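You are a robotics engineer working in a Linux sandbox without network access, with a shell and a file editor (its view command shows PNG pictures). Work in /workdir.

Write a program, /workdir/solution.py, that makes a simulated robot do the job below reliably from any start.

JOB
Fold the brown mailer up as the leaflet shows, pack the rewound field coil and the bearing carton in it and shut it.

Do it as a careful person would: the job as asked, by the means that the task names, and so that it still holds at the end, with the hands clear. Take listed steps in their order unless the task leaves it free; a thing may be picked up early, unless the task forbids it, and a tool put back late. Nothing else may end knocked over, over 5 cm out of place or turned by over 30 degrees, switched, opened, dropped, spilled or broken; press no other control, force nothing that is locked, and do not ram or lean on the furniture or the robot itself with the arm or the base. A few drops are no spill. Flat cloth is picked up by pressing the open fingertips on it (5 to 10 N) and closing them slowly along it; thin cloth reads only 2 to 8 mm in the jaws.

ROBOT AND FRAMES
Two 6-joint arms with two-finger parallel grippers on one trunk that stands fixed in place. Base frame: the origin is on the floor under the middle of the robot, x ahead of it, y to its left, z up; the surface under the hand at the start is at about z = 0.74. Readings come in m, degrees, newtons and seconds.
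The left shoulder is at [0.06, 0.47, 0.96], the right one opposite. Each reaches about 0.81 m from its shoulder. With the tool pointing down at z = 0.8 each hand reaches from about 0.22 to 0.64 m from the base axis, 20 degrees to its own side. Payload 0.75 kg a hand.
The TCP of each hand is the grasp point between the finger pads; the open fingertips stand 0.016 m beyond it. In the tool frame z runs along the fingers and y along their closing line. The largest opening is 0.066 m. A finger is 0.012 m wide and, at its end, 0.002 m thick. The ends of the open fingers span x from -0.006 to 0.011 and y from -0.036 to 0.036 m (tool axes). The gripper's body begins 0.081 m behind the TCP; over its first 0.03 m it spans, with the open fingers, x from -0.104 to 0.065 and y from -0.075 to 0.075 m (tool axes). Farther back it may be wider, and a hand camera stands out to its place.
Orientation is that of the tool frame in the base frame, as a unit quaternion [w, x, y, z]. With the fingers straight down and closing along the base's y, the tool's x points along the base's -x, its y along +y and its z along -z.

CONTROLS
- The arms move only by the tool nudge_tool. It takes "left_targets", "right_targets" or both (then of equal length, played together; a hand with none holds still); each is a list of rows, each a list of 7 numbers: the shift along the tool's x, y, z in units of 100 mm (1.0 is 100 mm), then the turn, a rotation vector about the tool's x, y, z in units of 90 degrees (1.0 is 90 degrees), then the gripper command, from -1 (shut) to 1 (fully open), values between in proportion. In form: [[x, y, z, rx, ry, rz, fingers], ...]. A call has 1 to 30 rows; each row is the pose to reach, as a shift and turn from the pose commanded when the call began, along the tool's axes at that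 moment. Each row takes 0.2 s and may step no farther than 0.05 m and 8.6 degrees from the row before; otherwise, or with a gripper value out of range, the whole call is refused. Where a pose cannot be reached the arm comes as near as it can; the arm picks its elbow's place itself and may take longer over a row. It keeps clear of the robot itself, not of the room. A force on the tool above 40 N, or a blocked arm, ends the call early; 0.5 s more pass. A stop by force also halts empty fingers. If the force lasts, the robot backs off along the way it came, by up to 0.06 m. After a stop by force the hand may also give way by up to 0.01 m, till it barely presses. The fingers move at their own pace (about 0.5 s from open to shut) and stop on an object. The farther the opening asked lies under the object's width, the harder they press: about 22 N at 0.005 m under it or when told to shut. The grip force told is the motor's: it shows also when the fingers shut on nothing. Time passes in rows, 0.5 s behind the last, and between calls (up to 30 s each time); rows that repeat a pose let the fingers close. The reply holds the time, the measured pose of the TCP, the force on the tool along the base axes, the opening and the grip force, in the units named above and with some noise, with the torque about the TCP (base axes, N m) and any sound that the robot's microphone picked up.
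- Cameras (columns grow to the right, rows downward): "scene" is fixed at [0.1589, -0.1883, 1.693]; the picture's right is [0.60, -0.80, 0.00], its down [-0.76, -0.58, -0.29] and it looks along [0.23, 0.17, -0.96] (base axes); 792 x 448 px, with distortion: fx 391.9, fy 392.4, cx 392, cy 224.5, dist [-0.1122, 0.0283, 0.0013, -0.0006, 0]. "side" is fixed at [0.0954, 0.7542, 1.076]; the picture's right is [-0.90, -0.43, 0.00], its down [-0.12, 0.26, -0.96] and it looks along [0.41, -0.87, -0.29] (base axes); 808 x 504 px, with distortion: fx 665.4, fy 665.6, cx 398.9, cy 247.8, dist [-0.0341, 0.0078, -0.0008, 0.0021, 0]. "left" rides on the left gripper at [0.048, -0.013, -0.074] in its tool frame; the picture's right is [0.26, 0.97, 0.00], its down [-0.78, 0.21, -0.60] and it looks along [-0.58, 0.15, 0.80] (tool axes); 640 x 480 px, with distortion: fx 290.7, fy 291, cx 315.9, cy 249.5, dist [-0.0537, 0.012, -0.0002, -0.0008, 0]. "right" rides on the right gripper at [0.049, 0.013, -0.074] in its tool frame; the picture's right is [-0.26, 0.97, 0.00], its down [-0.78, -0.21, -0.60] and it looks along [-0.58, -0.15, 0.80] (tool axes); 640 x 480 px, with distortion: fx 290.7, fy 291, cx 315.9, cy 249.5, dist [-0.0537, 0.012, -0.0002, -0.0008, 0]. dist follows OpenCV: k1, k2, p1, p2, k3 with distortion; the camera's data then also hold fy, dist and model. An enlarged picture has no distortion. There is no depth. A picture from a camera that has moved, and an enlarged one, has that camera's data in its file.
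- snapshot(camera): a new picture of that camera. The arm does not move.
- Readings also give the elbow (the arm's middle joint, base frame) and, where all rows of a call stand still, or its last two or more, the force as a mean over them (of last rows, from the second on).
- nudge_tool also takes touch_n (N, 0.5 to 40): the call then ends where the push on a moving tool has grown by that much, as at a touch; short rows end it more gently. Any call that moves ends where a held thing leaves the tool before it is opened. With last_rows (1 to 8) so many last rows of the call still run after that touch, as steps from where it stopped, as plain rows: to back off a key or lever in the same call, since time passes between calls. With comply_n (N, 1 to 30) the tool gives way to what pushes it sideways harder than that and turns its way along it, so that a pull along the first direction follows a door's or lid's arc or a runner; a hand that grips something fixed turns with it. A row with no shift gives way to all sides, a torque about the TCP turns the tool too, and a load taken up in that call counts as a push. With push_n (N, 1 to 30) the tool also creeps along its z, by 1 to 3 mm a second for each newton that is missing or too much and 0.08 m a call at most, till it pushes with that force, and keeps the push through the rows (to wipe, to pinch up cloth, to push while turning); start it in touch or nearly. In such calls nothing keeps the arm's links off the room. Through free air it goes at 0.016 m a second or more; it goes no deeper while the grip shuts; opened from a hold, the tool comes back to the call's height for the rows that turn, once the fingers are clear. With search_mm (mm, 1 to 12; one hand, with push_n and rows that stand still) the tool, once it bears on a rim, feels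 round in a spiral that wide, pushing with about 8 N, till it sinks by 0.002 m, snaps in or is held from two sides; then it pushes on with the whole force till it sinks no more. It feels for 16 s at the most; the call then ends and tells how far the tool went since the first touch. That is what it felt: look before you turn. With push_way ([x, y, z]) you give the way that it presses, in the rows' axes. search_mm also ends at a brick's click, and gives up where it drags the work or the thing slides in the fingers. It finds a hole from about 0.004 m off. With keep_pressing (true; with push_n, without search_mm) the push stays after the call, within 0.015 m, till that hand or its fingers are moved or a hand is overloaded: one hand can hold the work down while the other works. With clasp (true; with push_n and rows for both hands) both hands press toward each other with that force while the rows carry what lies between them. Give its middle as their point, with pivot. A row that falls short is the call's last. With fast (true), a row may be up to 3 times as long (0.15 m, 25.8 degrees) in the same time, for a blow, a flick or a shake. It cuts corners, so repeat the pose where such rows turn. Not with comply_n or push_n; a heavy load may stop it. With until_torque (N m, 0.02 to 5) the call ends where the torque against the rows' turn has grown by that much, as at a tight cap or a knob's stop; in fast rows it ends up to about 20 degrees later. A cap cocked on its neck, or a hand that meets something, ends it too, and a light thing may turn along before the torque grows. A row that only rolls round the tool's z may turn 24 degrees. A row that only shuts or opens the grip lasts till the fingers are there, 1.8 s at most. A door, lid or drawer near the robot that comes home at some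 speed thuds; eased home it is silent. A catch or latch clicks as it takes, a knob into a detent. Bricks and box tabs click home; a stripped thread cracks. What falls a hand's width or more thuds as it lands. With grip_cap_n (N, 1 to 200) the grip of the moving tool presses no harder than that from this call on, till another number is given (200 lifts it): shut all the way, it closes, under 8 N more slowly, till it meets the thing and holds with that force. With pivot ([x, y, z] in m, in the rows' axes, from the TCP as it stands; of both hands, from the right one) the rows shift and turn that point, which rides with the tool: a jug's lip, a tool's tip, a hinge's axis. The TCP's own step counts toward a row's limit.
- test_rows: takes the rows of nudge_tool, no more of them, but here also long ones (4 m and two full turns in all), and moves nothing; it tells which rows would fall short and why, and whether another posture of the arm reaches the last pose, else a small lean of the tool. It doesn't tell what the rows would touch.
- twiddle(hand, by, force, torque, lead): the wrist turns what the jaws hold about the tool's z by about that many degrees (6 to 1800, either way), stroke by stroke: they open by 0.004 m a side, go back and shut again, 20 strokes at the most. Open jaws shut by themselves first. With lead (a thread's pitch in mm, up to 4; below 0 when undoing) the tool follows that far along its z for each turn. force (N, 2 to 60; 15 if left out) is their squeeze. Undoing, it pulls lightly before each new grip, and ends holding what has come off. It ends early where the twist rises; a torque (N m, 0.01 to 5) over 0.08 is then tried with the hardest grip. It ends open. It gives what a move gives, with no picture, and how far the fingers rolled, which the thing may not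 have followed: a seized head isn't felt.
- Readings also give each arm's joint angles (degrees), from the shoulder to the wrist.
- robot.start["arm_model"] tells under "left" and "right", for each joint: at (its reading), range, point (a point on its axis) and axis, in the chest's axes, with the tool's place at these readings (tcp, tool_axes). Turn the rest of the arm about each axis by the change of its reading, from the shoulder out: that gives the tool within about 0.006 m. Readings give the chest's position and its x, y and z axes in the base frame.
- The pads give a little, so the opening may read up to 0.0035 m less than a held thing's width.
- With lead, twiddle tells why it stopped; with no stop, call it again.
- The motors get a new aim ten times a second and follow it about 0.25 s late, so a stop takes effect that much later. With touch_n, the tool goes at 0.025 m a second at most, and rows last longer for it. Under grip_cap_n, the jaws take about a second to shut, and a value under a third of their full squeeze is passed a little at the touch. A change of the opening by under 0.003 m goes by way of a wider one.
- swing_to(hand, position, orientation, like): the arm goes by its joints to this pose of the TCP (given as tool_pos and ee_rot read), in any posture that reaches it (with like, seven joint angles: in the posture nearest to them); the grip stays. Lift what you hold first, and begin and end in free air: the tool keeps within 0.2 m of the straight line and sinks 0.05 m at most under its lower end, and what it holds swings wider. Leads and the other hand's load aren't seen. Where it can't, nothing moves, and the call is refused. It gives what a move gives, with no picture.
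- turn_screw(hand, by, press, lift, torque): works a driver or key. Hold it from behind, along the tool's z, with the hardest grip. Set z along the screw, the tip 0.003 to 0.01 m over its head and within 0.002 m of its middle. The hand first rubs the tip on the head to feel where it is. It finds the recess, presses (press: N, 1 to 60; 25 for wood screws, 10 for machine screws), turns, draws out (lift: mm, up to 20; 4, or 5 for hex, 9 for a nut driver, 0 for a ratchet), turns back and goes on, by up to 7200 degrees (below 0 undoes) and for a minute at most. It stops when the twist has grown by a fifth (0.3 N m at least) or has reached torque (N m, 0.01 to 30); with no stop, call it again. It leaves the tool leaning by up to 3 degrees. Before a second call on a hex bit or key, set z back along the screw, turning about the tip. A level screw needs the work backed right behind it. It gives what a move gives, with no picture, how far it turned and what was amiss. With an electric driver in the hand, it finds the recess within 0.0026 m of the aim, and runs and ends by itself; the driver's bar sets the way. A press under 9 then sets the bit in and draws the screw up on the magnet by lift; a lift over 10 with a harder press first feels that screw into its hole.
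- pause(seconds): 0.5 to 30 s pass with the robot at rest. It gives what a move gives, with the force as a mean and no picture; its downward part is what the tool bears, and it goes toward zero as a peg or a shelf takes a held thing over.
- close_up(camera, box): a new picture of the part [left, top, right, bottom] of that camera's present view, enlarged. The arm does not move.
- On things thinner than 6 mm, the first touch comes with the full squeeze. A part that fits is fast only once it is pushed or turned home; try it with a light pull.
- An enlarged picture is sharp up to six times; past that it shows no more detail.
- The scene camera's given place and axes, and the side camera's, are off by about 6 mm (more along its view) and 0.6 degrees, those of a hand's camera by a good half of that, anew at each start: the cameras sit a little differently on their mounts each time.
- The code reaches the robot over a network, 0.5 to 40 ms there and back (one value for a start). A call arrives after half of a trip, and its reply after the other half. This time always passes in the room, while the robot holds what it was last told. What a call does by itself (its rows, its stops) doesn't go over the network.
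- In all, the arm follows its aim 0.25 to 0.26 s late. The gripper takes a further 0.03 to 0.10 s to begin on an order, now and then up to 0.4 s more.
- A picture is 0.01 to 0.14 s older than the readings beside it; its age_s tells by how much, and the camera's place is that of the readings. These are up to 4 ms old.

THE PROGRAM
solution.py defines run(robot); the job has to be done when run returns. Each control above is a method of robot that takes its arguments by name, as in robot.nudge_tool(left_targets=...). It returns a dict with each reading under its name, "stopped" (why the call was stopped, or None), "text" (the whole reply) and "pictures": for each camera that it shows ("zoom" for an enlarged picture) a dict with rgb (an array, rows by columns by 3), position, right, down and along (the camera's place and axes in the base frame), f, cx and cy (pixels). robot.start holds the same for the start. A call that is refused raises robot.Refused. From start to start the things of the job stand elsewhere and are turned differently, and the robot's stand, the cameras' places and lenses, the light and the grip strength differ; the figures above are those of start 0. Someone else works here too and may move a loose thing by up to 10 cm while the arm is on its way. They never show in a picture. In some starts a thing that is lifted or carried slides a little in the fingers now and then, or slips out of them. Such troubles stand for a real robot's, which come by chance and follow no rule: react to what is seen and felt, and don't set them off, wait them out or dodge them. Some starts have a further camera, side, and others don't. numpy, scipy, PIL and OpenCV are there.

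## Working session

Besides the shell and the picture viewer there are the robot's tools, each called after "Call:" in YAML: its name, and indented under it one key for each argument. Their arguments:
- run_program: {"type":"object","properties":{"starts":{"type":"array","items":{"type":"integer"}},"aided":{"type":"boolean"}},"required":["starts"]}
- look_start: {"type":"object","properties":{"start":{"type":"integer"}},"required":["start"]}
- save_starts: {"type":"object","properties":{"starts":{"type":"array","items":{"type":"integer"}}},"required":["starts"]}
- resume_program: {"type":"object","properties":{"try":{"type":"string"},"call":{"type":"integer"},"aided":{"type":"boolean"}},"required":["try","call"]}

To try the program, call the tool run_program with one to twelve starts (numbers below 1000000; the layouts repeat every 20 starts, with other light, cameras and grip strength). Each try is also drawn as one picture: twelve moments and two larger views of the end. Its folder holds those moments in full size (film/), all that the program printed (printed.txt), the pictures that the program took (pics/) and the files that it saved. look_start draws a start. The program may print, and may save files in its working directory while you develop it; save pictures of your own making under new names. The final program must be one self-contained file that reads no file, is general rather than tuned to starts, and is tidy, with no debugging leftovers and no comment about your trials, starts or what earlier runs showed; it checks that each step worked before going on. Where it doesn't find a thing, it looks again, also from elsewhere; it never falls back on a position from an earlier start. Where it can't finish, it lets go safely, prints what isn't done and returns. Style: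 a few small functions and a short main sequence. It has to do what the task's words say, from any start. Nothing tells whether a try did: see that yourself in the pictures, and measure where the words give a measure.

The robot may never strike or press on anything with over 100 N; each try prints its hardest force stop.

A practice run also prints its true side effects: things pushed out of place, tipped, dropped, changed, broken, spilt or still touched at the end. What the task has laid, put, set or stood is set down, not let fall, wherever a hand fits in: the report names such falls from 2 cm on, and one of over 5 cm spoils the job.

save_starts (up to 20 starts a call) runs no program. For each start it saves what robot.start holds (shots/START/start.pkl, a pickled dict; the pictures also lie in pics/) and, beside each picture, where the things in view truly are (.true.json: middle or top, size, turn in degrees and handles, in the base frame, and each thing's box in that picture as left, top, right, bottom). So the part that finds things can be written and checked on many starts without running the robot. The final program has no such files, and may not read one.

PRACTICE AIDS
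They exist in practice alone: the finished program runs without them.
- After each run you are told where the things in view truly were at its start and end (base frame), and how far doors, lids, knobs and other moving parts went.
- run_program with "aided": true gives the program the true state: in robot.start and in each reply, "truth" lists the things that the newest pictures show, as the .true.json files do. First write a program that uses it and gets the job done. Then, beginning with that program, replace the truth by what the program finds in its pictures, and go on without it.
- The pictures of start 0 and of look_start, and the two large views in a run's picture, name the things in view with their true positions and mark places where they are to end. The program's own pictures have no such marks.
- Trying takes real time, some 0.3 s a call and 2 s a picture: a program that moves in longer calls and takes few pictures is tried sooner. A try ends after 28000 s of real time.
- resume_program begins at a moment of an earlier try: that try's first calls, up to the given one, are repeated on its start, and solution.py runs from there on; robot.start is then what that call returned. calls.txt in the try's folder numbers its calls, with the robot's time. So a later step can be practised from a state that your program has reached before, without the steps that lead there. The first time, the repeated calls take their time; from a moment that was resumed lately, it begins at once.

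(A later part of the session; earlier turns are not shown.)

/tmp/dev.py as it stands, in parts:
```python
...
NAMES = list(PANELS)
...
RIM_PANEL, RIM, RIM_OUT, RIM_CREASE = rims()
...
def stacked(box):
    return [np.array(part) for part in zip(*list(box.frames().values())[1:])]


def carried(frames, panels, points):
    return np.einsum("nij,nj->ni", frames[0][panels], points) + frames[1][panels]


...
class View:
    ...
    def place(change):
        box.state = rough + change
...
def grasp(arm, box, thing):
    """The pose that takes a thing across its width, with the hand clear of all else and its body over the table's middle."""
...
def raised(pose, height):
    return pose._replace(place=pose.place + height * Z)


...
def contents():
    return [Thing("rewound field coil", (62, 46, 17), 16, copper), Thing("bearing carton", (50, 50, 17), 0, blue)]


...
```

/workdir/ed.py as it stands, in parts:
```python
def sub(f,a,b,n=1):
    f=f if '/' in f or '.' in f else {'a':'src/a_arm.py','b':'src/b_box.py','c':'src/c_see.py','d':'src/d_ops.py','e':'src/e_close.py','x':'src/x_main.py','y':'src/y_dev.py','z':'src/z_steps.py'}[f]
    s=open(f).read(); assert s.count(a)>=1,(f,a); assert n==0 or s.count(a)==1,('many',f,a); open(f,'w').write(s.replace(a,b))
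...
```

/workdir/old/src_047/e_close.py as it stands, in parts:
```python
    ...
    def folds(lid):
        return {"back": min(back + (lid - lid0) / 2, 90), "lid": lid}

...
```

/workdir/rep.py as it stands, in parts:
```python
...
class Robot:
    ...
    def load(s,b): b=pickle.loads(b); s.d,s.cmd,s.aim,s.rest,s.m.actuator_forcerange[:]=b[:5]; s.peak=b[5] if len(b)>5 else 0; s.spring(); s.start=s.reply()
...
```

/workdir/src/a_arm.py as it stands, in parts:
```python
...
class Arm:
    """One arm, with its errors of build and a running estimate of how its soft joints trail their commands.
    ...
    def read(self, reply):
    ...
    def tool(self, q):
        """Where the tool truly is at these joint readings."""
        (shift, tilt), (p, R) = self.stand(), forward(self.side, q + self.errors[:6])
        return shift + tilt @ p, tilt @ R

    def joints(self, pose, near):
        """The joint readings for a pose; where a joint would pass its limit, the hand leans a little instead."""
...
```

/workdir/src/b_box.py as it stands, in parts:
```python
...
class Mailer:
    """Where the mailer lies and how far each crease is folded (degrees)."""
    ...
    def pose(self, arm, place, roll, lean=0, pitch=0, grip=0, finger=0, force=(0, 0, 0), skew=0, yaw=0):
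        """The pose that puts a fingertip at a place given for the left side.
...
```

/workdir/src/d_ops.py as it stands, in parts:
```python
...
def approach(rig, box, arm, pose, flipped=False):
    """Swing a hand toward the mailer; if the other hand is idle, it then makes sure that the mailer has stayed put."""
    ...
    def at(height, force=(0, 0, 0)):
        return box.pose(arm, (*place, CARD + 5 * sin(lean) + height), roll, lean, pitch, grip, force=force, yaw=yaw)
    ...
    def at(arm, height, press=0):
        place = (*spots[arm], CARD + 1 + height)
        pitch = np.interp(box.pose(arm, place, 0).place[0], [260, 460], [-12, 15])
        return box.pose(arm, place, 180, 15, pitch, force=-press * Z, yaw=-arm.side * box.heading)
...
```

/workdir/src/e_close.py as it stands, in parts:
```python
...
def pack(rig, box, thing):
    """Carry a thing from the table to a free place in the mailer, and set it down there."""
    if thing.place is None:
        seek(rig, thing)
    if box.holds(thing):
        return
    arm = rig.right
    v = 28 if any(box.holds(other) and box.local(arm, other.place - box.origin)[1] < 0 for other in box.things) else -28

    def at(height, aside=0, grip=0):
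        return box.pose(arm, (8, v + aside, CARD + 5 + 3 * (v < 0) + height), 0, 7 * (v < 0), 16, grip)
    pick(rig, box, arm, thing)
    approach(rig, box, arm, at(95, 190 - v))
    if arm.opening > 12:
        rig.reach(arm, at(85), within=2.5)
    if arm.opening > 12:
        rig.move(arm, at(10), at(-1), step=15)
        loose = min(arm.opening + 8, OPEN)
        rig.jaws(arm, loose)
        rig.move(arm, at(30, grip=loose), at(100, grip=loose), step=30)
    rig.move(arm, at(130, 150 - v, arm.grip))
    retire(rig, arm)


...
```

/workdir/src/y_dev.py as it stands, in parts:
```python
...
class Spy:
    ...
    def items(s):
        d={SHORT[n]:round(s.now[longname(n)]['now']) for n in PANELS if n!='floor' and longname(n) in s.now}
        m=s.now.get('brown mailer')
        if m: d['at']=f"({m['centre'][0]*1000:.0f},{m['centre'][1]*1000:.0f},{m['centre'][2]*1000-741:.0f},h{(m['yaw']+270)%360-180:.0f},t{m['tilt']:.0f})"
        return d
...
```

```bash
cd /workdir; d=$(ls -d runs/054*663405); awk '/== coil/,/== carton/' $d/lines.txt | cut -c1-260 | head -60
```

```text
== coil 419
420 t876 R17 tip(-135,-295,126.0) e(1.6,1.0,1.0) op66.1 | 
-- spot [ 215. -256.] -27 true (array([ 215.95841509, -256.65274072,  748.        ]), np.float64(61.843483816559036), 421)
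422 t877 R3 tip(-138,-298,85.1) e(0.2,0.6,0.1) op66.1 | 
423 t878 R3 tip(-139,-298,29.3) e(-0.4,0.1,0.2) op66.1 | 
-- spot [ 214. -256.] -28 true (array([ 215.95841509, -256.65274072,  748.        ]), np.float64(61.843483816559036), 424)
425 t879 R3 tip(-139,-298,4.2) e(-0.2,-0.1,-0.9) op66.1 | 
426 t881 R2 tip(-139,-299,3.7) e(-0.0,-0.3,-1.3) op48.9 | 
427 t882 R2 tip(-139,-299,3.7) e(-0.1,-0.2,-1.3) op48.9 | 
428 t883 R4 tip(-137,-298,95.3) e(1.7,0.4,0.3) op50.0 | 
429 t885 R30 tip(-127,-293,92.9) e(-122.2,-105.3,-9.8) op0.2 |  !stopped in row 4 (right hand): the held thing left the tool; the commanded pose is now the measured one
430 t891 R29 tip(10,-190,107.9) e(1.9,-0.2,4.9) op0.2 | 
432 t892 R2 tip(6,-150,138.4) e(-1.8,-0.3,0.4) op0.2 | 
433 t895 R14 tip(-3,-275,145.1) e(-0.1,-0.6,0.7) op66.0 | 
436 t897 L7 tip(-102,139,268.3) e(-0.2,1.0,3.7) op66.0 R7 tip(-102,-137,267.7) e(-0.3,-0.1,3.2) op66.0 | 
439 t900 L8 tip(-3,230,145.6) e(0.3,-0.9,1.3) op66.0 R8 tip(-4,-275,143.9) e(-1.1,-0.9,-0.5) op66.0 | 
-- look 439 carton (353,42,-0) F=89 B=89 L=4 lfe=85 lbe=89 lo=92 lt=84 li=92 rfe=89 rbe=89 rw=3 ro=91 rt=84 ri=92 m[0.77 0.86] ERR ri-6 coil[366  70] rton[ 217 -248]
440 t907 R16 tip(-135,-289,125.6) e(1.4,0.9,0.6) op66.0 | 
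-- spot [ 216 -254] -18 true (array([ 216.91414361, -253.63834476,  748.        ]), np.float64(72.84348381655904), 441)
442 t908 R3 tip(-138,-296,85.4) e(-0.9,-0.0,0.4) op66.0 | 
443 t909 R3 tip(-138,-296,28.3) e(-0.2,-0.1,-0.7) op66.0 | 
-- spot [ 216. -254.] -18 true (array([ 216.91414361, -253.63834476,  748.        ]), np.float64(72.84348381655904), 444)
445 t911 R3 tip(-138,-296,4.7) e(-0.2,-0.4,-0.3) op66.0 | 
446 t912 R2 tip(-138,-296,4.0) e(-0.6,-0.4,-1.0) op49.1 | 
447 t913 R2 tip(-138,-296,4.0) e(-0.6,-0.4,-1.0) op49.1 | 
448 t915 R4 tip(-138,-296,95.2) e(-0.3,-0.6,0.2) op49.1 | 
449 t921 R29 tip(8,-191,102.8) e(0.0,-1.1,-0.2) op49.1 | 
451 t923 R6 tip(5,-28,91.8) e(-2.9,-0.0,-1.2) op49.1 | 
452 t924 R2 tip(7,-28,92.3) e(-1.1,-0.2,-0.7) op49.1 | 
453 t926 R6 tip(7,-29,7.2) e(-1.3,-0.7,0.2) op49.1 | 
454 t927 R2 tip(7,-30,5.5) e(-1.0,-1.6,-1.5) op57.2 | at=(358,40,0,h0,t0)
455 t928 R5 tip(7,-29,104.5) e(-0.6,-0.8,-3.5) op57.2 | 
456 t930 R4 tip(9,-149,137.4) e(0.9,0.6,-0.6) op57.2 | 
457 t933 R14 tip(-3,-274,144.7) e(0.2,-0.1,0.3) op66.2 | 
460 t935 L7 tip(-102,136,265.1) e(-0.5,-1.3,0.6) op66.0 R7 tip(-101,-138,264.5) e(1.0,-0.8,-0.0) op66.2 | 
463 t937 L8 tip(-3,230,145.6) e(0.4,-0.9,1.2) op66.0 R8 tip(-2,-275,144.4) e(1.2,-0.4,0.0) op66.2 | 
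-- look 463 carton (352,40,1) F=89 B=89 L=3 lfe=89 lbe=89 lo=91 lt=84 li=92 rfe=89 rbe=89 rw=3 ro=91 rt=84 ri=92 m[0.76 0.86] ERR ri-6 coil[367  77] rton[360  13]
== carton 463
```

```bash
cd /workdir; ls runs/054_start377004; cat tmp/tk.py; cat ed.py
```

```text
calls.txt
ck_back.pkl
ck_carton.pkl
ck_coil.pkl
ck_crease.pkl
ck_earsL.pkl
ck_earsR.pkl
ck_front.pkl
ck_lid.pkl
ck_sideL.pkl
ck_sideR.pkl
ck_warm.pkl
ck_wingL.pkl
ck_wingR.pkl
film.png
lines.txt
log.pkl
looks.pkl
printed.txt
solution.py
import sys,pickle,glob,re,numpy as np
for d in sorted(glob.glob(sys.argv[1])):
    L=pickle.load(open(d+'/log.pkl','rb'))
    try: n0=pickle.load(open(d+'/ck_wingR.pkl','rb'))['n']
    except Exception: continue
    s={}; out=''; first=None
    for n,c,kw,r in L:
        for t in r.get('truth',[]):
            if 'now' in t: s[t['name'][13:]]=t['now']
        if n==n0: first=s['right lid wing']
        if n>n0 and c=='nudge_tool' and 51<s['lid']<66 and 'right_targets' in kw and s['tuck flap']>95 and r['right_opening']<.005:
            B,Lid,T,F=s['back wall'],s['lid'],s['tuck flap'],s['front wall']; a=np.radians([B,B+Lid,B+Lid+T]); e=np.array([56.5,1.5])+np.array([np.cos(a),np.sin(a)])@[63,109.1,58]
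            out+=f" | L{Lid:.0f} T{T:.0f} z{e[1]:.0f} gap{e[0]-1.5-(-55-63*np.cos(np.radians(F))):.0f}"
    print(d[-2:],f"rw{first:.0f}>{s['right lid wing']:.0f} lw{s['left lid wing']:.0f}",out)
def sub(f,a,b,n=1):
    f=f if '/' in f or '.' in f else {'a':'src/a_arm.py','b':'src/b_box.py','c':'src/c_see.py','d':'src/d_ops.py','e':'src/e_close.py','x':'src/x_main.py','y':'src/y_dev.py','z':'src/z_steps.py'}[f]
    s=open(f).read(); assert s.count(a)>=1,(f,a); assert n==0 or s.count(a)==1,('many',f,a); open(f,'w').write(s.replace(a,b))
def fun(f,name,new):
    import re
    f={'a':'src/a_arm.py','b':'src/b_box.py','c':'src/c_see.py','d':'src/d_ops.py','e':'src/e_close.py','x':'src/x_main.py','y':'src/y_dev.py','z':'src/z_steps.py'}.get(f,f)
    s=open(f).read(); m=re.search(r'^( *)(def|class) '+name+r'\b.*\n(?:(?:\1 .*)?\n)*',s,re.M); assert m,name
    tail=len(m.group(0))-len(m.group(0).rstrip('\n')); open(f,'w').write(s[:m.start()]+(new.strip('\n')+'\n'*tail if new else '')+s[m.end():])
```

```bash
cd /workdir; ls shots | head -30; ls shots/0 shots/0/pics 2>/dev/null; python3 - <<'E'
import json,glob
f=sorted(glob.glob('/workdir/shots/0/**/*scene*.true.json',recursive=True))
print(f)
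if f:
    d=json.load(open(f[0]))
    for t in (d if isinstance(d,list) else d.get('things',d)):
        print({k:v for k,v in t.items() if k not in('box','size','centre')})
E
```

```text
0
1
10
11
12
13
14
15
16
17
18
19
2
3
4
5
6
7
8
9
shots/0:
pics
start.pkl

shots/0/pics:
000_left.json
000_left.png
000_left.true.json
000_right.json
000_right.png
000_right.true.json
000_scene.json
000_scene.png
000_scene.true.json
000_side.json
000_side.png
000_side.true.json
['/workdir/shots/0/pics/000_scene.true.json']
{'name': 'brown mailer', 'yaw': -70.0, 'tilt': 0, 'foot_top_z': [0.74, 0.743]}
{'name': 'rewound field coil', 'yaw': -18.0, 'tilt': 0, 'foot_top_z': [0.74, 0.757]}
{'name': 'brown mailer inside', 'top': [0.353, 0.039, 0.743], 'yaw': -70.0}
{'name': 'bearing carton', 'yaw': -115.0, 'tilt': 0, 'foot_top_z': [0.74, 0.757]}
{'name': 'brown mailer right inner wall', 'handles': [[0.425, -0.166, 0.741]], 'moves': 'turns', 'axis': [-0.94, -0.35, 0.0], 'pivot': [0.406, -0.115, 0.741], 'now': 0.0, 'shut_open': [90.0, 0.0]}
{'name': 'brown mailer right wall top', 'moves': 'turns', 'axis': [-0.94, -0.35, 0.0], 'pivot': [0.403, -0.109, 0.741], 'now': 0.0, 'shut_open': [90.0, 0.0]}
{'name': 'brown mailer right front ear', 'handles': [[0.318, -0.117, 0.741]], 'moves': 'turns', 'axis': [-0.94, -0.35, 0.0], 'pivot': [0.297, -0.077, 0.741], 'now': -0.0, 'shut_open': [90.0, 0.0]}
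{'name': 'brown mailer right outer wall', 'moves': 'turns', 'axis': [-0.94, -0.35, 0.0], 'pivot': [0.382, -0.05, 0.741], 'now': -0.0, 'shut_open': [90.0, 0.0]}
{'name': 'brown mailer left outer wall', 'moves': 'turns', 'axis': [0.94, 0.35, 0.0], 'pivot': [0.317, 0.125, 0.741], 'now': -0.0, 'shut_open': [90.0, 0.0]}
{'name': 'brown mailer left back ear', 'handles': [[0.38, 0.192, 0.741]], 'moves': 'turns', 'axis': [0.94, 0.35, 0.0], 'pivot': [0.401, 0.153, 0.741], 'now': 0.0, 'shut_open': [90.0, 0.0]}
{'name': 'brown mailer left wall top', 'moves': 'turns', 'axis': [0.94, 0.35, 0.0], 'pivot': [0.295, 0.184, 0.741], 'now': 0.0, 'shut_open': [90.0, 0.0]}
{'name': 'brown mailer back wall', 'moves': 'turns', 'axis': [0.35, -0.94, 0.0], 'pivot': [0.402, 0.057, 0.741], 'now': -0.0, 'shut_open': [90.0, 0.0]}
{'name': 'brown mailer left front ear', 'handles': [[0.225, 0.135, 0.741]], 'moves': 'turns', 'axis': [0.94, 0.35, 0.0], 'pivot': [0.235, 0.091, 0.741], 'now': -0.0, 'shut_open': [90.0, 0.0]}
{'name': 'brown mailer front wall', 'moves': 'turns', 'axis': [-0.35, 0.94, 0.0], 'pivot': [0.296, 0.018, 0.741], 'now': 0.0, 'shut_open': [90.0, 0.0]}
{'name': 'brown mailer left inner wall', 'handles': [[0.274, 0.242, 0.741]], 'moves': 'turns', 'axis': [0.94, 0.35, 0.0], 'pivot': [0.293, 0.191, 0.741], 'now': 0.0, 'shut_open': [90.0, 0.0]}
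{'name': 'brown mailer right back ear', 'handles': [[0.474, -0.06, 0.741]], 'moves': 'turns', 'axis': [-0.94, -0.35, 0.0], 'pivot': [0.464, -0.016, 0.741], 'now': 0.0, 'shut_open': [90.0, 0.0]}
```

```bash
cd /workdir; export OMP_NUM_THREADS=1 OPENBLAS_NUM_THREADS=1
cat > tmp/carry.py <<'E'
import pickle,glob,numpy as np
G={}; exec(''.join(open(f).read() for f in sorted(glob.glob('/workdir/src/[a-x]_*.py'))),G); globals().update(G)
st=pickle.load(open('shots/0/start.pkl','rb')); arm=Arm('right',st)
rng=np.random.default_rng(0)
body=np.array([(x,y,z) for x in np.linspace(-104,65,14) for y in np.linspace(-75,75,13) for z in (-81,-100)]+[(x,y,z) for x in(-25,25) for y in(-36,0,36) for z in(-40,0,22)])
for aside,h in (190,95),(230,95),(270,95),(270,110):
    worst=[]; fails=0
    for k in range(150):
        box=Mailer((349+rng.uniform(-9,9),42+rng.uniform(-18,18),740),rng.uniform(-4,4),contents())
        for n in NAMES[1:]:
            if n not in('lid','tuck','left wing','right wing'): box.folds[n]=90
        t=box.things[k%2]; t.place=np.array([rng.uniform(215,625),rng.uniform(-330,-195),740]); t.yaw=rng.uniform(0,360)
        rim=carried(stacked(box),RIM_PANEL,RIM)
        try:
            g=grasp(arm,box,t); q0=arm.joints(raised(g,84),np.eye(6)[4]*999)
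            q1=arm.joints(box.pose(arm,(8,aside,8+h),0,7,16,0),np.eye(6)[4]*999)
        except Trouble: fails+=1; continue
        d=1e9
        for s in np.linspace(0,1,20):
            p,R=arm.tool(q0+(q1-q0)*s); d=min(d,np.linalg.norm((p+body@R.T)[:,None]-rim[None,::2],axis=2).min())
        worst.append(d)
    print(aside,h,'fails',fails,'clearance percentiles',np.percentile(worst,[0,5,25,50]).round())
E
python3 tmp/carry.py
```

```text
190 95 fails 0 clearance percentiles [ 4.  7. 17. 31.]
230 95 fails 0 clearance percentiles [ 3. 15. 30. 52.]
270 95 fails 0 clearance percentiles [15. 24. 49. 67.]
270 110 fails 1 clearance percentiles [ 8. 32. 52. 72.]
```

```bash
cd /workdir; export OMP_NUM_THREADS=1 OPENBLAS_NUM_THREADS=1
cat > tmp/carry.py <<'E'
import pickle,glob,numpy as np
G={}; exec(''.join(open(f).read() for f in sorted(glob.glob('/workdir/src/[a-x]_*.py'))),G); globals().update(G)
st=pickle.load(open('shots/0/start.pkl','rb')); arm=Arm('right',st)
rng=np.random.default_rng(0)
body=np.array([(x,y,z) for x in np.linspace(-104,65,14) for y in np.linspace(-75,75,13) for z in (-81,-100)]+[(x,y,z) for x in(-25,25) for y in(-36,0,36) for z in(-40,0,22)])
for aside,h in (270,95),:
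    worst=[]; fails=0; Q=[]
    for k in range(400):
        box=Mailer((349+rng.uniform(-9,9),42+rng.uniform(-18,18),740),rng.uniform(-4,4),contents())
        for n in NAMES[1:]:
            if n not in('lid','tuck','left wing','right wing'): box.folds[n]=90
        t=box.things[k%2]; t.place=np.array([rng.uniform(215,625),rng.uniform(-330,-195),740]); t.yaw=rng.uniform(0,360)
        rim=carried(stacked(box),RIM_PANEL,RIM)
        q1=arm.joints(box.pose(arm,(8,aside,8+h),0,7*(k%3==0),16,0),np.eye(6)[4]*999); Q.append(q1)
        try:
            g=grasp(arm,box,t); q0=arm.joints(raised(g,84),np.eye(6)[4]*999); arm.joints(raised(g,120),np.eye(6)[4]*999)
        except Trouble as e: print('fail',t.name,t.place.round(),round(t.yaw),e); continue
        d=[]
        for s in np.linspace(0,1,20):
            p,R=arm.tool(q0+(q1-q0)*s); d.append(np.linalg.norm((p+body@R.T)[:,None]-rim[None,::2],axis=2).min())
        worst.append((round(min(d)),int(np.argmin(d)),*t.place[:2].round(),round(np.degrees(q0[5])),round(np.degrees(q1[5]))))
    print(sorted(worst)[:8]); print(np.degrees(np.min(Q,0)).round(),np.degrees(np.max(Q,0)).round())
E
python3 tmp/carry.py | sed 's/np.float64//g'
```

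```text
[(3, 1, (497.0), (-197.0), -52, -127), (9, 1, (318.0), (-196.0), 25, -126), (13, 2, (388.0), (-212.0), 5, -130), (13, 3, (441.0), (-235.0), -16, -121), (13, 7, (507.0), (-253.0), -77, -115), (14, 8, (527.0), (-248.0), -76, -121), (14, 9, (585.0), (-202.0), -101, -123), (15, 8, (511.0), (-259.0), -73, -116)]
[  38.    4.  116.  -20.   30. -141.] [  52.   13.  130.   -6.   42. -110.]
```

```bash
cd /workdir; cat > tmp/e.py <<'E'
from ed import *
sub('e','approach(rig, box, arm, at(95, 190 - v))','approach(rig, box, arm, at(95, 270 - v))')
E
PYTHONPATH=. python3 tmp/e.py
cat > final.sh <<'E'
cat src/a_arm.py src/b_box.py src/c_see.py src/d_ops.py src/e_close.py src/x_main.py > solution.py
E
sh final.sh; python3 -m pyflakes solution.py 2>&1 | head; python3 - <<'E'
import ast,re,collections
s=open('/workdir/solution.py').read(); t=ast.parse(s)
names=collections.Counter(re.findall(r'[A-Za-z_]\w*',s))
for n in ast.walk(t):
    if isinstance(n,(ast.FunctionDef,ast.ClassDef)) and names[n.name]<2: print('unused',n.name)
    if isinstance(n,ast.FunctionDef):
        used={x.id for x in ast.walk(n) if isinstance(x,ast.Name) and isinstance(x.ctx,ast.Load)}
        for a in n.args.args:
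            if a.arg not in used and a.arg!='self': print('unused arg',n.name,a.arg)
        for x in ast.walk(n):
            if isinstance(x,ast.Name) and isinstance(x.ctx,ast.Store) and x.id not in used and x.id!='_': print('unused var',n.name,x.id)
for n in t.body:
    if isinstance(n,ast.Assign):
        for x in ast.walk(n):
            if isinstance(x,ast.Name) and isinstance(x.ctx,ast.Store) and names[x.id]<2: print('unused const',x.id)
print(len(s.splitlines()), max(map(len,s.splitlines())))
import builtins
defined=set(dir(builtins))|{x.id for x in ast.walk(t) if isinstance(x,ast.Name) and isinstance(x.ctx,ast.Store)}|{x.name for x in ast.walk(t) if isinstance(x,(ast.FunctionDef,ast.ClassDef,ast.ExceptHandler))}|{x.arg for x in ast.walk(t) if isinstance(x,ast.arg)}|{(a.asname or a.name) for x in ast.walk(t) if isinstance(x,(ast.Import,ast.ImportFrom)) for a in x.names}
print({x.id for x in ast.walk(t) if isinstance(x,ast.Name)}-defined)
E
cp -r src old/src_055
```

```text
python3.13: No module named pyflakes
unused var search row
unused var search row
unused run
1500 138
set()
```

Call:
run_program:
  starts: [1200,2341,3463,4586,5707,6830,7951,9072,10194,11315,12437,13558]

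```text
start 1200: the program ran to its end; ended at 1066 s after 581 calls; force stops 0; side effects: none; picture: runs/055_start1200/film.png
truly, at the start (base frame, m): brown mailer middle [0.349, 0.038, 0.741], turned -70.0 degrees; rewound field coil middle [0.471, -0.202, 0.748], turned -18.0 degrees; brown mailer inside top [0.353, 0.039, 0.743], turned -70.0 degrees; bearing carton middle [0.356, -0.248, 0.748], turned -115.0 degrees; brown mailer right inner wall middle [0.417, -0.144, 0.741], turned to 0.0 degrees (shut 90.0, open 0.0); brown mailer right wall top middle [0.405, -0.112, 0.741], turned to 0.0 degrees (shut 90.0, open 0.0); brown mailer front wall middle [0.267, 0.007, 0.741], turned to 0.0 degrees (shut 90.0, open 0.0); brown mailer left front ear middle [0.228, 0.115, 0.741], turned to -0.0 degrees (shut 90.0, open 0.0); brown mailer right outer wall middle [0.393, -0.08, 0.741], turned to -0.0 degrees (shut 90.0, open 0.0); brown mailer left outer wall middle [0.306, 0.155, 0.741], turned to -0.0 degrees (shut 90.0, open 0.0); brown mailer right front ear middle [0.308, -0.1, 0.741], turned to -0.0 degrees (shut 90.0, open 0.0); brown mailer back wall middle [0.432, 0.068, 0.741], turned to -0.0 degrees (shut 90.0, open 0.0); brown mailer left wall top middle [0.294, 0.188, 0.741], turned to 0.0 degrees (shut 90.0, open 0.0); brown mailer right back ear middle [0.47, -0.04, 0.741], turned to 0.0 degrees (shut 90.0, open 0.0); brown mailer left back ear middle [0.391, 0.176, 0.741], turned to 0.0 degrees (shut 90.0, open 0.0); brown mailer left inner wall middle [0.282, 0.22, 0.741], turned to 0.0 degrees (shut 90.0, open 0.0)
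truly, at the end (base frame, m): brown mailer middle [0.353, 0.043, 0.741], turned -86.0 degrees; rewound field coil middle [0.36, 0.079, 0.751], turned -175.0 degrees; brown mailer inside top [0.357, 0.043, 0.743], turned -86.0 degrees; bearing carton middle [0.363, 0.013, 0.751], turned -178.0 degrees; yellow pilot lamp middle [0.37, 0.351, 0.763], turned -90.0 degrees; red link plug middle [0.31, 0.349, 0.762], turned -90.0 degrees; brown mailer left wall top middle [0.347, 0.133, 0.805], turned to 89.0 degrees (shut 90.0, open 0.0); brown mailer left outer wall middle [0.347, 0.136, 0.773], turned to 89.6 degrees (shut 90.0, open 0.0); red pilot lamp middle [0.37, 0.395, 0.763], turned -90.0 degrees; brown mailer left back ear middle [0.378, 0.135, 0.771], turned to 89.5 degrees (shut 90.0, open 0.0); brown mailer left inner wall middle [0.347, 0.129, 0.774], turned to 90.3 degrees (shut 90.0, open 0.0); blue link plug middle [0.31, 0.395, 0.762], turned -90.0 degrees; brown mailer left lid wing middle [0.349, 0.124, 0.779], turned to 92.9 degrees (shut 90.0, open 0.0); brown mailer left front ear middle [0.313, 0.131, 0.774], turned to 89.5 degrees (shut 90.0, open 0.0); lamp block middle [0.34, 0.395, 0.747], turned -90.0 degrees; brown mailer right wall top middle [0.359, -0.047, 0.805], turned to 83.9 degrees (shut 90.0, open 0.0)
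truly, parts that move: brown mailer right inner wall turns from 90 (shut) to 0 (open) degrees: 0 at the start, 0 to 107.7 on the way, 95.4 at the end; brown mailer right wall top turns from 90 (shut) to 0 (open) degrees: 0 at the start, 0 to 98.4 on the way, 83.9 at the end; brown mailer front wall turns from 90 (shut) to 0 (open) degrees: 0 at the start, 0 to 143.5 on the way, 83.9 at the end; brown mailer left front ear turns from 90 (shut) to 0 (open) degrees: -0 at the start, -19.6 to 149.8 on the way, 89.5 at the end; brown mailer right outer wall turns from 90 (shut) to 0 (open) degrees: -0 at the start, -0 to 90.4 on the way, 89.6 at the end; brown mailer left outer wall turns from 90 (shut) to 0 (open) degrees: -0 at the start, -0 to 90.9 on the way, 89.6 at the end; brown mailer right front ear turns from 90 (shut) to 0 (open) degrees: -0 at the start, -19.6 to 149.7 on the way, 89.5 at the end; brown mailer back wall turns from 90 (shut) to 0 (open) degrees: -0 at the start, -0.1 to 142.1 on the way, 91 at the end

start 2341: the program ran to its end; ended at 1013 s after 558 calls; force stops 0; side effects: none; picture: runs/055_start2341/film.png
truly, at the start (base frame, m): brown mailer middle [0.311, 0.044, 0.741], turned -75.0 degrees; rewound field coil middle [0.356, -0.258, 0.748], turned 170.0 degrees; brown mailer inside top [0.315, 0.045, 0.743], turned -75.0 degrees; bearing carton middle [0.528, -0.261, 0.748], turned -93.0 degrees; brown mailer back wall middle [0.396, 0.067, 0.741], turned to -0.0 degrees (shut 90.0, open 0.0); brown mailer right inner wall middle [0.361, -0.143, 0.741], turned to 0.0 degrees (shut 90.0, open 0.0); brown mailer right back ear middle [0.424, -0.044, 0.741], turned to 0.0 degrees (shut 90.0, open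 0.0); brown mailer right outer wall middle [0.343, -0.076, 0.741], turned to -0.0 degrees (shut 90.0, open 0.0); brown mailer front wall middle [0.226, 0.022, 0.741], turned to 0.0 degrees (shut 90.0, open 0.0); brown mailer left back ear middle [0.365, 0.178, 0.741], turned to 0.0 degrees (shut 90.0, open 0.0); brown mailer lid middle [0.479, 0.089, 0.741], turned to -0.0 degrees (shut 90.0, open 0.0); brown mailer left outer wall middle [0.279, 0.165, 0.741], turned to -0.0 degrees (shut 90.0, open 0.0); brown mailer right wall top middle [0.352, -0.11, 0.741], turned to 0.0 degrees (shut 90.0, open 0.0); brown mailer right front ear middle [0.257, -0.089, 0.741], turned to -0.0 degrees (shut 90.0, open 0.0); brown mailer right lid wing middle [0.507, -0.012, 0.741], turned to 0.0 degrees (shut 90.0, open 0.0); brown mailer left wall top middle [0.27, 0.199, 0.741], turned to 0.0 degrees (shut 90.0, open 0.0)
truly, at the end (base frame, m): brown mailer middle [0.354, 0.041, 0.741], turned -87.0 degrees; rewound field coil middle [0.361, 0.076, 0.751], turned 3.0 degrees; brown mailer inside top [0.358, 0.041, 0.743], turned -87.0 degrees; bearing carton middle [0.363, 0.01, 0.751], turned -87.0 degrees; red link plug middle [0.31, 0.349, 0.762], turned -90.0 degrees; yellow pilot lamp middle [0.37, 0.351, 0.763], turned -90.0 degrees; brown mailer left wall top middle [0.349, 0.131, 0.805], turned to 81.0 degrees (shut 90.0, open 0.0); red pilot lamp middle [0.37, 0.395, 0.763], turned -90.0 degrees; blue link plug middle [0.31, 0.395, 0.762], turned -90.0 degrees; brown mailer left outer wall middle [0.349, 0.134, 0.773], turned to 89.6 degrees (shut 90.0, open 0.0); brown mailer left inner wall middle [0.349, 0.127, 0.775], turned to 98.3 degrees (shut 90.0, open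 0.0); brown mailer left front ear middle [0.314, 0.129, 0.774], turned to 89.5 degrees (shut 90.0, open 0.0); brown mailer left back ear middle [0.38, 0.133, 0.771], turned to 89.5 degrees (shut 90.0, open 0.0); brown mailer left lid wing middle [0.351, 0.119, 0.779], turned to 101.0 degrees (shut 90.0, open 0.0); lamp block middle [0.34, 0.395, 0.747], turned -90.0 degrees; brown mailer right wall top middle [0.358, -0.049, 0.805], turned to 82.8 degrees (shut 90.0, open 0.0)
truly, parts that move: brown mailer back wall turns from 90 (shut) to 0 (open) degrees: -0 at the start, -0 to 151.1 on the way, 91.1 at the end; brown mailer right inner wall turns from 90 (shut) to 0 (open) degrees: 0 at the start, -0.1 to 111 on the way, 96.5 at the end; brown mailer right back ear turns from 90 (shut) to 0 (open) degrees: 0 at the start, -39.5 to 149.7 on the way, 89.5 at the end; brown mailer right outer wall turns from 90 (shut) to 0 (open) degrees: -0 at the start, -0.1 to 90.4 on the way, 89.6 at the end; brown mailer front wall turns from 90 (shut) to 0 (open) degrees: 0 at the start, 0 to 145 on the way, 83.3 at the end; brown mailer left back ear turns from 90 (shut) to 0 (open) degrees: 0 at the start, -39.5 to 149.7 on the way, 89.5 at the end; brown mailer lid turns from 90 (shut) to 0 (open) degrees: -0 at the start, -2.5 to 91.3 on the way, 91.3 at the end; brown mailer left outer wall turns from 90 (shut) to 0 (open) degrees: -0 at the start, -0 to 90.7 on the way, 89.6 at the end

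start 3463: the program ran to its end; ended at 1021 s after 552 calls; force stops 0; side effects: none; picture: runs/055_start3463/film.png
truly, at the start (base frame, m): brown mailer middle [0.322, 0.032, 0.741], turned -98.0 degrees; rewound field coil middle [0.31, -0.239, 0.748], turned 51.0 degrees; brown mailer inside top [0.326, 0.032, 0.743], turned -98.0 degrees; bearing carton middle [0.452, -0.216, 0.748], turned -142.0 degrees; brown mailer back wall middle [0.41, 0.02, 0.741], turned to -0.0 degrees (shut 90.0, open 0.0); brown mailer left outer wall middle [0.339, 0.156, 0.741], turned to -0.0 degrees (shut 90.0, open 0.0); brown mailer left back ear middle [0.423, 0.135, 0.741], turned to 0.0 degrees (shut 90.0, open 0.0); brown mailer front wall middle [0.235, 0.044, 0.741], turned to 0.0 degrees (shut 90.0, open 0.0); brown mailer left wall top middle [0.344, 0.191, 0.741], turned to 0.0 degrees (shut 90.0, open 0.0); brown mailer left front ear middle [0.252, 0.158, 0.741], turned to -0.0 degrees (shut 90.0, open 0.0); brown mailer right outer wall middle [0.305, -0.092, 0.741], turned to -0.0 degrees (shut 90.0, open 0.0); brown mailer right back ear middle [0.393, -0.093, 0.741], turned to 0.0 degrees (shut 90.0, open 0.0); brown mailer lid middle [0.495, 0.009, 0.741], turned to -0.0 degrees (shut 90.0, open 0.0); brown mailer left inner wall middle [0.348, 0.225, 0.741], turned to 0.0 degrees (shut 90.0, open 0.0); brown mailer right inner wall middle [0.296, -0.16, 0.741], turned to 0.0 degrees (shut 90.0, open 0.0); brown mailer left lid wing middle [0.51, 0.113, 0.741], turned to 0.0 degrees (shut 90.0, open 0.0)
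truly, at the end (base frame, m): brown mailer middle [0.356, 0.037, 0.741], turned -86.0 degrees; rewound field coil middle [0.36, 0.071, 0.751], turned -173.0 degrees; brown mailer inside top [0.36, 0.037, 0.743], turned -86.0 degrees; bearing carton middle [0.368, 0.009, 0.751], turned 93.0 degrees; brown mailer left wall top middle [0.35, 0.127, 0.805], turned to 80.5 degrees (shut 90.0, open 0.0); brown mailer left outer wall middle [0.35, 0.13, 0.773], turned to 89.6 degrees (shut 90.0, open 0.0); brown mailer left inner wall middle [0.35, 0.123, 0.775], turned to 98.8 degrees (shut 90.0, open 0.0); yellow pilot lamp middle [0.32, 0.401, 0.763], turned -90.0 degrees; brown mailer left back ear middle [0.381, 0.129, 0.771], turned to 89.5 degrees (shut 90.0, open 0.0); brown mailer left lid wing middle [0.352, 0.118, 0.779], turned to 92.0 degrees (shut 90.0, open 0.0); brown mailer left front ear middle [0.315, 0.125, 0.774], turned to 89.7 degrees (shut 90.0, open 0.0); brown mailer right wall top middle [0.362, -0.053, 0.805], turned to 81.6 degrees (shut 90.0, open 0.0); red link plug middle [0.26, 0.399, 0.762], turned -90.0 degrees; brown mailer right outer wall middle [0.362, -0.056, 0.773], turned to 89.6 degrees (shut 90.0, open 0.0); brown mailer right front ear middle [0.327, -0.055, 0.774], turned to 89.8 degrees (shut 90.0, open 0.0); brown mailer right inner wall middle [0.361, -0.049, 0.775], turned to 97.7 degrees (shut 90.0, open 0.0)
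truly, parts that move: brown mailer back wall turns from 90 (shut) to 0 (open) degrees: -0 at the start, -0 to 141.9 on the way, 91.2 at the end; brown mailer left outer wall turns from 90 (shut) to 0 (open) degrees: -0 at the start, -0 to 91.4 on the way, 89.6 at the end; brown mailer left back ear turns from 90 (shut) to 0 (open) degrees: 0 at the start, -28.8 to 148.5 on the way, 89.5 at the end; brown mailer front wall turns from 90 (shut) to 0 (open) degrees: 0 at the start, 0 to 144.2 on the way, 83.2 at the end; brown mailer left wall top turns from 90 (shut) to 0 (open) degrees: 0 at the start, -0.5 to 98.4 on the way, 80.5 at the end; brown mailer left front ear turns from 90 (shut) to 0 (open) degrees: -0 at the start, -21.5 to 149.2 on the way, 89.7 at the end; brown mailer right outer wall turns from 90 (shut) to 0 (open) degrees: -0 at the start, -0 to 90.4 on the way, 89.6 at the end; brown mailer right back ear turns from 90 (shut) to 0 (open) degrees: 0 at the start, -28.8 to 146.7 on the way, 89.5 at the end

start 4586: the program ran to its end; ended at 1002 s after 555 calls; force stops 0; side effects: none; picture: runs/055_start4586/film.png
truly, at the start (base frame, m): brown mailer middle [0.332, 0.026, 0.741], turned -101.0 degrees; rewound field coil middle [0.389, -0.285, 0.748], turned -169.0 degrees; brown mailer inside top [0.336, 0.025, 0.743], turned -101.0 degrees; bearing carton middle [0.453, -0.202, 0.748], turned 5.0 degrees; brown mailer left outer wall middle [0.356, 0.149, 0.741], turned to -0.0 degrees (shut 90.0, open 0.0); brown mailer front wall middle [0.246, 0.043, 0.741], turned to 0.0 degrees (shut 90.0, open 0.0); brown mailer left front ear middle [0.269, 0.156, 0.741], turned to -0.0 degrees (shut 90.0, open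 0.0); brown mailer left wall top middle [0.363, 0.183, 0.741], turned to 0.0 degrees (shut 90.0, open 0.0); brown mailer back wall middle [0.418, 0.009, 0.741], turned to -0.0 degrees (shut 90.0, open 0.0); brown mailer left back ear middle [0.439, 0.122, 0.741], turned to 0.0 degrees (shut 90.0, open 0.0); brown mailer left inner wall middle [0.369, 0.216, 0.741], turned to 0.0 degrees (shut 90.0, open 0.0); brown mailer right outer wall middle [0.308, -0.097, 0.741], turned to -0.0 degrees (shut 90.0, open 0.0); brown mailer left lid wing middle [0.523, 0.096, 0.741], turned to 0.0 degrees (shut 90.0, open 0.0); brown mailer lid middle [0.503, -0.008, 0.741], turned to -0.0 degrees (shut 90.0, open 0.0); brown mailer right front ear middle [0.224, -0.07, 0.741], turned to -0.0 degrees (shut 90.0, open 0.0); brown mailer right back ear middle [0.394, -0.104, 0.741], turned to 0.0 degrees (shut 90.0, open 0.0)
truly, at the end (base frame, m): brown mailer middle [0.342, 0.045, 0.741], turned -85.0 degrees; rewound field coil middle [0.352, 0.081, 0.751], turned 5.0 degrees; brown mailer inside top [0.346, 0.045, 0.743], turned -85.0 degrees; bearing carton middle [0.355, 0.015, 0.751], turned 6.0 degrees; yellow pilot lamp middle [0.32, 0.351, 0.763], turned -90.0 degrees; brown mailer left wall top middle [0.334, 0.134, 0.805], turned to 81.7 degrees (shut 90.0, open 0.0); red link plug middle [0.26, 0.349, 0.762], turned -90.0 degrees; red pilot lamp middle [0.32, 0.395, 0.763], turned -90.0 degrees; brown mailer left outer wall middle [0.333, 0.138, 0.773], turned to 89.6 degrees (shut 90.0, open 0.0); brown mailer left back ear middle [0.364, 0.137, 0.771], turned to 89.5 degrees (shut 90.0, open 0.0); brown mailer left inner wall middle [0.334, 0.131, 0.774], turned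 to 97.6 degrees (shut 90.0, open 0.0); brown mailer left lid wing middle [0.336, 0.125, 0.779], turned to 92.6 degrees (shut 90.0, open 0.0); brown mailer left front ear middle [0.299, 0.131, 0.774], turned to 89.7 degrees (shut 90.0, open 0.0); blue link plug middle [0.26, 0.395, 0.762], turned -90.0 degrees; lamp block middle [0.29, 0.395, 0.747], turned -90.0 degrees; brown mailer right wall top middle [0.35, -0.045, 0.805], turned to 81.3 degrees (shut 90.0, open 0.0)
truly, parts that move: brown mailer left outer wall turns from 90 (shut) to 0 (open) degrees: -0 at the start, -0.3 to 90.9 on the way, 89.6 at the end; brown mailer front wall turns from 90 (shut) to 0 (open) degrees: 0 at the start, 0 to 146.3 on the way, 83.3 at the end; brown mailer left front ear turns from 90 (shut) to 0 (open) degrees: -0 at the start, -27.4 to 149.6 on the way, 89.7 at the end; brown mailer left wall top turns from 90 (shut) to 0 (open) degrees: 0 at the start, -0.5 to 98 on the way, 81.7 at the end; brown mailer back wall turns from 90 (shut) to 0 (open) degrees: -0 at the start, -0 to 150.5 on the way, 91.1 at the end; brown mailer left back ear turns from 90 (shut) to 0 (open) degrees: 0 at the start, -37 to 151.4 on the way, 89.5 at the end; brown mailer left inner wall turns from 90 (shut) to 0 (open) degrees: 0 at the start, 0 to 110.8 on the way, 97.6 at the end; brown mailer right outer wall turns from 90 (shut) to 0 (open) degrees: -0 at the start, -0 to 90.4 on the way, 89.6 at the end

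start 5707: the program ran to its end; ended at 1016 s after 564 calls; force stops 0; side effects: none; picture: runs/055_start5707/film.png
truly, at the start (base frame, m): brown mailer middle [0.311, 0.04, 0.741], turned -76.0 degrees; rewound field coil middle [0.549, -0.237, 0.748], turned 142.0 degrees; brown mailer inside top [0.314, 0.041, 0.743], turned -76.0 degrees; bearing carton middle [0.314, -0.246, 0.748], turned 126.0 degrees; brown mailer back wall middle [0.396, 0.061, 0.741], turned to -0.0 degrees (shut 90.0, open 0.0); brown mailer left back ear middle [0.367, 0.173, 0.741], turned to 0.0 degrees (shut 90.0, open 0.0); brown mailer left outer wall middle [0.28, 0.161, 0.741], turned to -0.0 degrees (shut 90.0, open 0.0); brown mailer front wall middle [0.226, 0.019, 0.741], turned to 0.0 degrees (shut 90.0, open 0.0); brown mailer right back ear middle [0.423, -0.05, 0.741], turned to 0.0 degrees (shut 90.0, open 0.0); brown mailer lid middle [0.48, 0.083, 0.741], turned to -0.0 degrees (shut 90.0, open 0.0); brown mailer right outer wall middle [0.341, -0.081, 0.741], turned to -0.0 degrees (shut 90.0, open 0.0); brown mailer left wall top middle [0.272, 0.195, 0.741], turned to 0.0 degrees (shut 90.0, open 0.0); brown mailer left front ear middle [0.199, 0.13, 0.741], turned to -0.0 degrees (shut 90.0, open 0.0); brown mailer left lid wing middle [0.454, 0.185, 0.741], turned to 0.0 degrees (shut 90.0, open 0.0); brown mailer right wall top middle [0.35, -0.115, 0.741], turned to 0.0 degrees (shut 90.0, open 0.0); brown mailer right front ear middle [0.255, -0.093, 0.741], turned to -0.0 degrees (shut 90.0, open 0.0)
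truly, at the end (base frame, m): brown mailer middle [0.347, 0.038, 0.741], turned -89.0 degrees; rewound field coil middle [0.357, 0.072, 0.751], turned 177.0 degrees; brown mailer inside top [0.351, 0.038, 0.743], turned -89.0 degrees; bearing carton middle [0.356, 0.009, 0.751], turned 1.0 degrees; yellow pilot lamp middle [0.37, 0.351, 0.763], turned -90.0 degrees; red link plug middle [0.31, 0.349, 0.762], turned -90.0 degrees; brown mailer left wall top middle [0.345, 0.128, 0.805], turned to 84.5 degrees (shut 90.0, open 0.0); brown mailer left outer wall middle [0.345, 0.131, 0.773], turned to 89.6 degrees (shut 90.0, open 0.0); red pilot lamp middle [0.37, 0.395, 0.763], turned -90.0 degrees; blue link plug middle [0.31, 0.395, 0.762], turned -90.0 degrees; brown mailer left inner wall middle [0.345, 0.124, 0.774], turned to 94.8 degrees (shut 90.0, open 0.0); brown mailer left lid wing middle [0.347, 0.119, 0.779], turned to 91.4 degrees (shut 90.0, open 0.0); brown mailer left front ear middle [0.31, 0.127, 0.774], turned to 89.5 degrees (shut 90.0, open 0.0); brown mailer left back ear middle [0.376, 0.129, 0.771], turned to 89.5 degrees (shut 90.0, open 0.0); lamp block middle [0.34, 0.395, 0.747], turned -90.0 degrees; brown mailer right wall top middle [0.349, -0.052, 0.805], turned to 84.0 degrees (shut 90.0, open 0.0)
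truly, parts that move: brown mailer back wall turns from 90 (shut) to 0 (open) degrees: -0 at the start, -0.4 to 135 on the way, 91.1 at the end; brown mailer left back ear turns from 90 (shut) to 0 (open) degrees: 0 at the start, -35.1 to 148.2 on the way, 89.5 at the end; brown mailer left outer wall turns from 90 (shut) to 0 (open) degrees: -0 at the start, -0 to 91 on the way, 89.6 at the end; brown mailer front wall turns from 90 (shut) to 0 (open) degrees: 0 at the start, 0 to 144.6 on the way, 83.5 at the end; brown mailer right back ear turns from 90 (shut) to 0 (open) degrees: 0 at the start, -35.1 to 147.4 on the way, 89.5 at the end; brown mailer lid turns from 90 (shut) to 0 (open) degrees: -0 at the start, -2 to 91.3 on the way, 91.3 at the end; brown mailer right outer wall turns from 90 (shut) to 0 (open) degrees: -0 at the start, -0 to 90.4 on the way, 89.6 at the end; brown mailer left wall top turns from 90 (shut) to 0 (open) degrees: 0 at the start, -0.6 to 99.6 on the way, 84.5 at the end

start 6830: the program ran to its end; ended at 1028 s after 553 calls; force stops 0; side effects: none; picture: runs/055_start6830/film.png
truly, at the start (base frame, m): brown mailer middle [0.335, 0.07, 0.741], turned -83.0 degrees; rewound field coil middle [0.321, -0.271, 0.748], turned -28.0 degrees; brown mailer inside top [0.339, 0.07, 0.743], turned -83.0 degrees; bearing carton middle [0.548, -0.238, 0.748], turned 106.0 degrees; brown mailer right inner wall middle [0.358, -0.123, 0.741], turned to 0.0 degrees (shut 90.0, open 0.0); brown mailer right wall top middle [0.354, -0.089, 0.741], turned to 0.0 degrees (shut 90.0, open 0.0); brown mailer back wall middle [0.423, 0.08, 0.741], turned to -0.0 degrees (shut 90.0, open 0.0); brown mailer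 front wall middle [0.248, 0.06, 0.741], turned to -0.0 degrees (shut 90.0, open 0.0); brown mailer left outer wall middle [0.321, 0.194, 0.741], turned to -0.0 degrees (shut 90.0, open 0.0); brown mailer right outer wall middle [0.35, -0.055, 0.741], turned to -0.0 degrees (shut 90.0, open 0.0); brown mailer left back ear middle [0.408, 0.194, 0.741], turned to 0.0 degrees (shut 90.0, open 0.0); brown mailer left front ear middle [0.236, 0.174, 0.741], turned to -0.0 degrees (shut 90.0, open 0.0); brown mailer left wall top middle [0.317, 0.228, 0.741], turned to 0.0 degrees (shut 90.0, open 0.0); brown mailer right front ear middle [0.262, -0.055, 0.741], turned to -0.0 degrees (shut 90.0, open 0.0); brown mailer right back ear middle [0.435, -0.035, 0.741], turned to 0.0 degrees (shut 90.0, open 0.0); brown mailer lid middle [0.509, 0.09, 0.741], turned to -0.0 degrees (shut 90.0, open 0.0)
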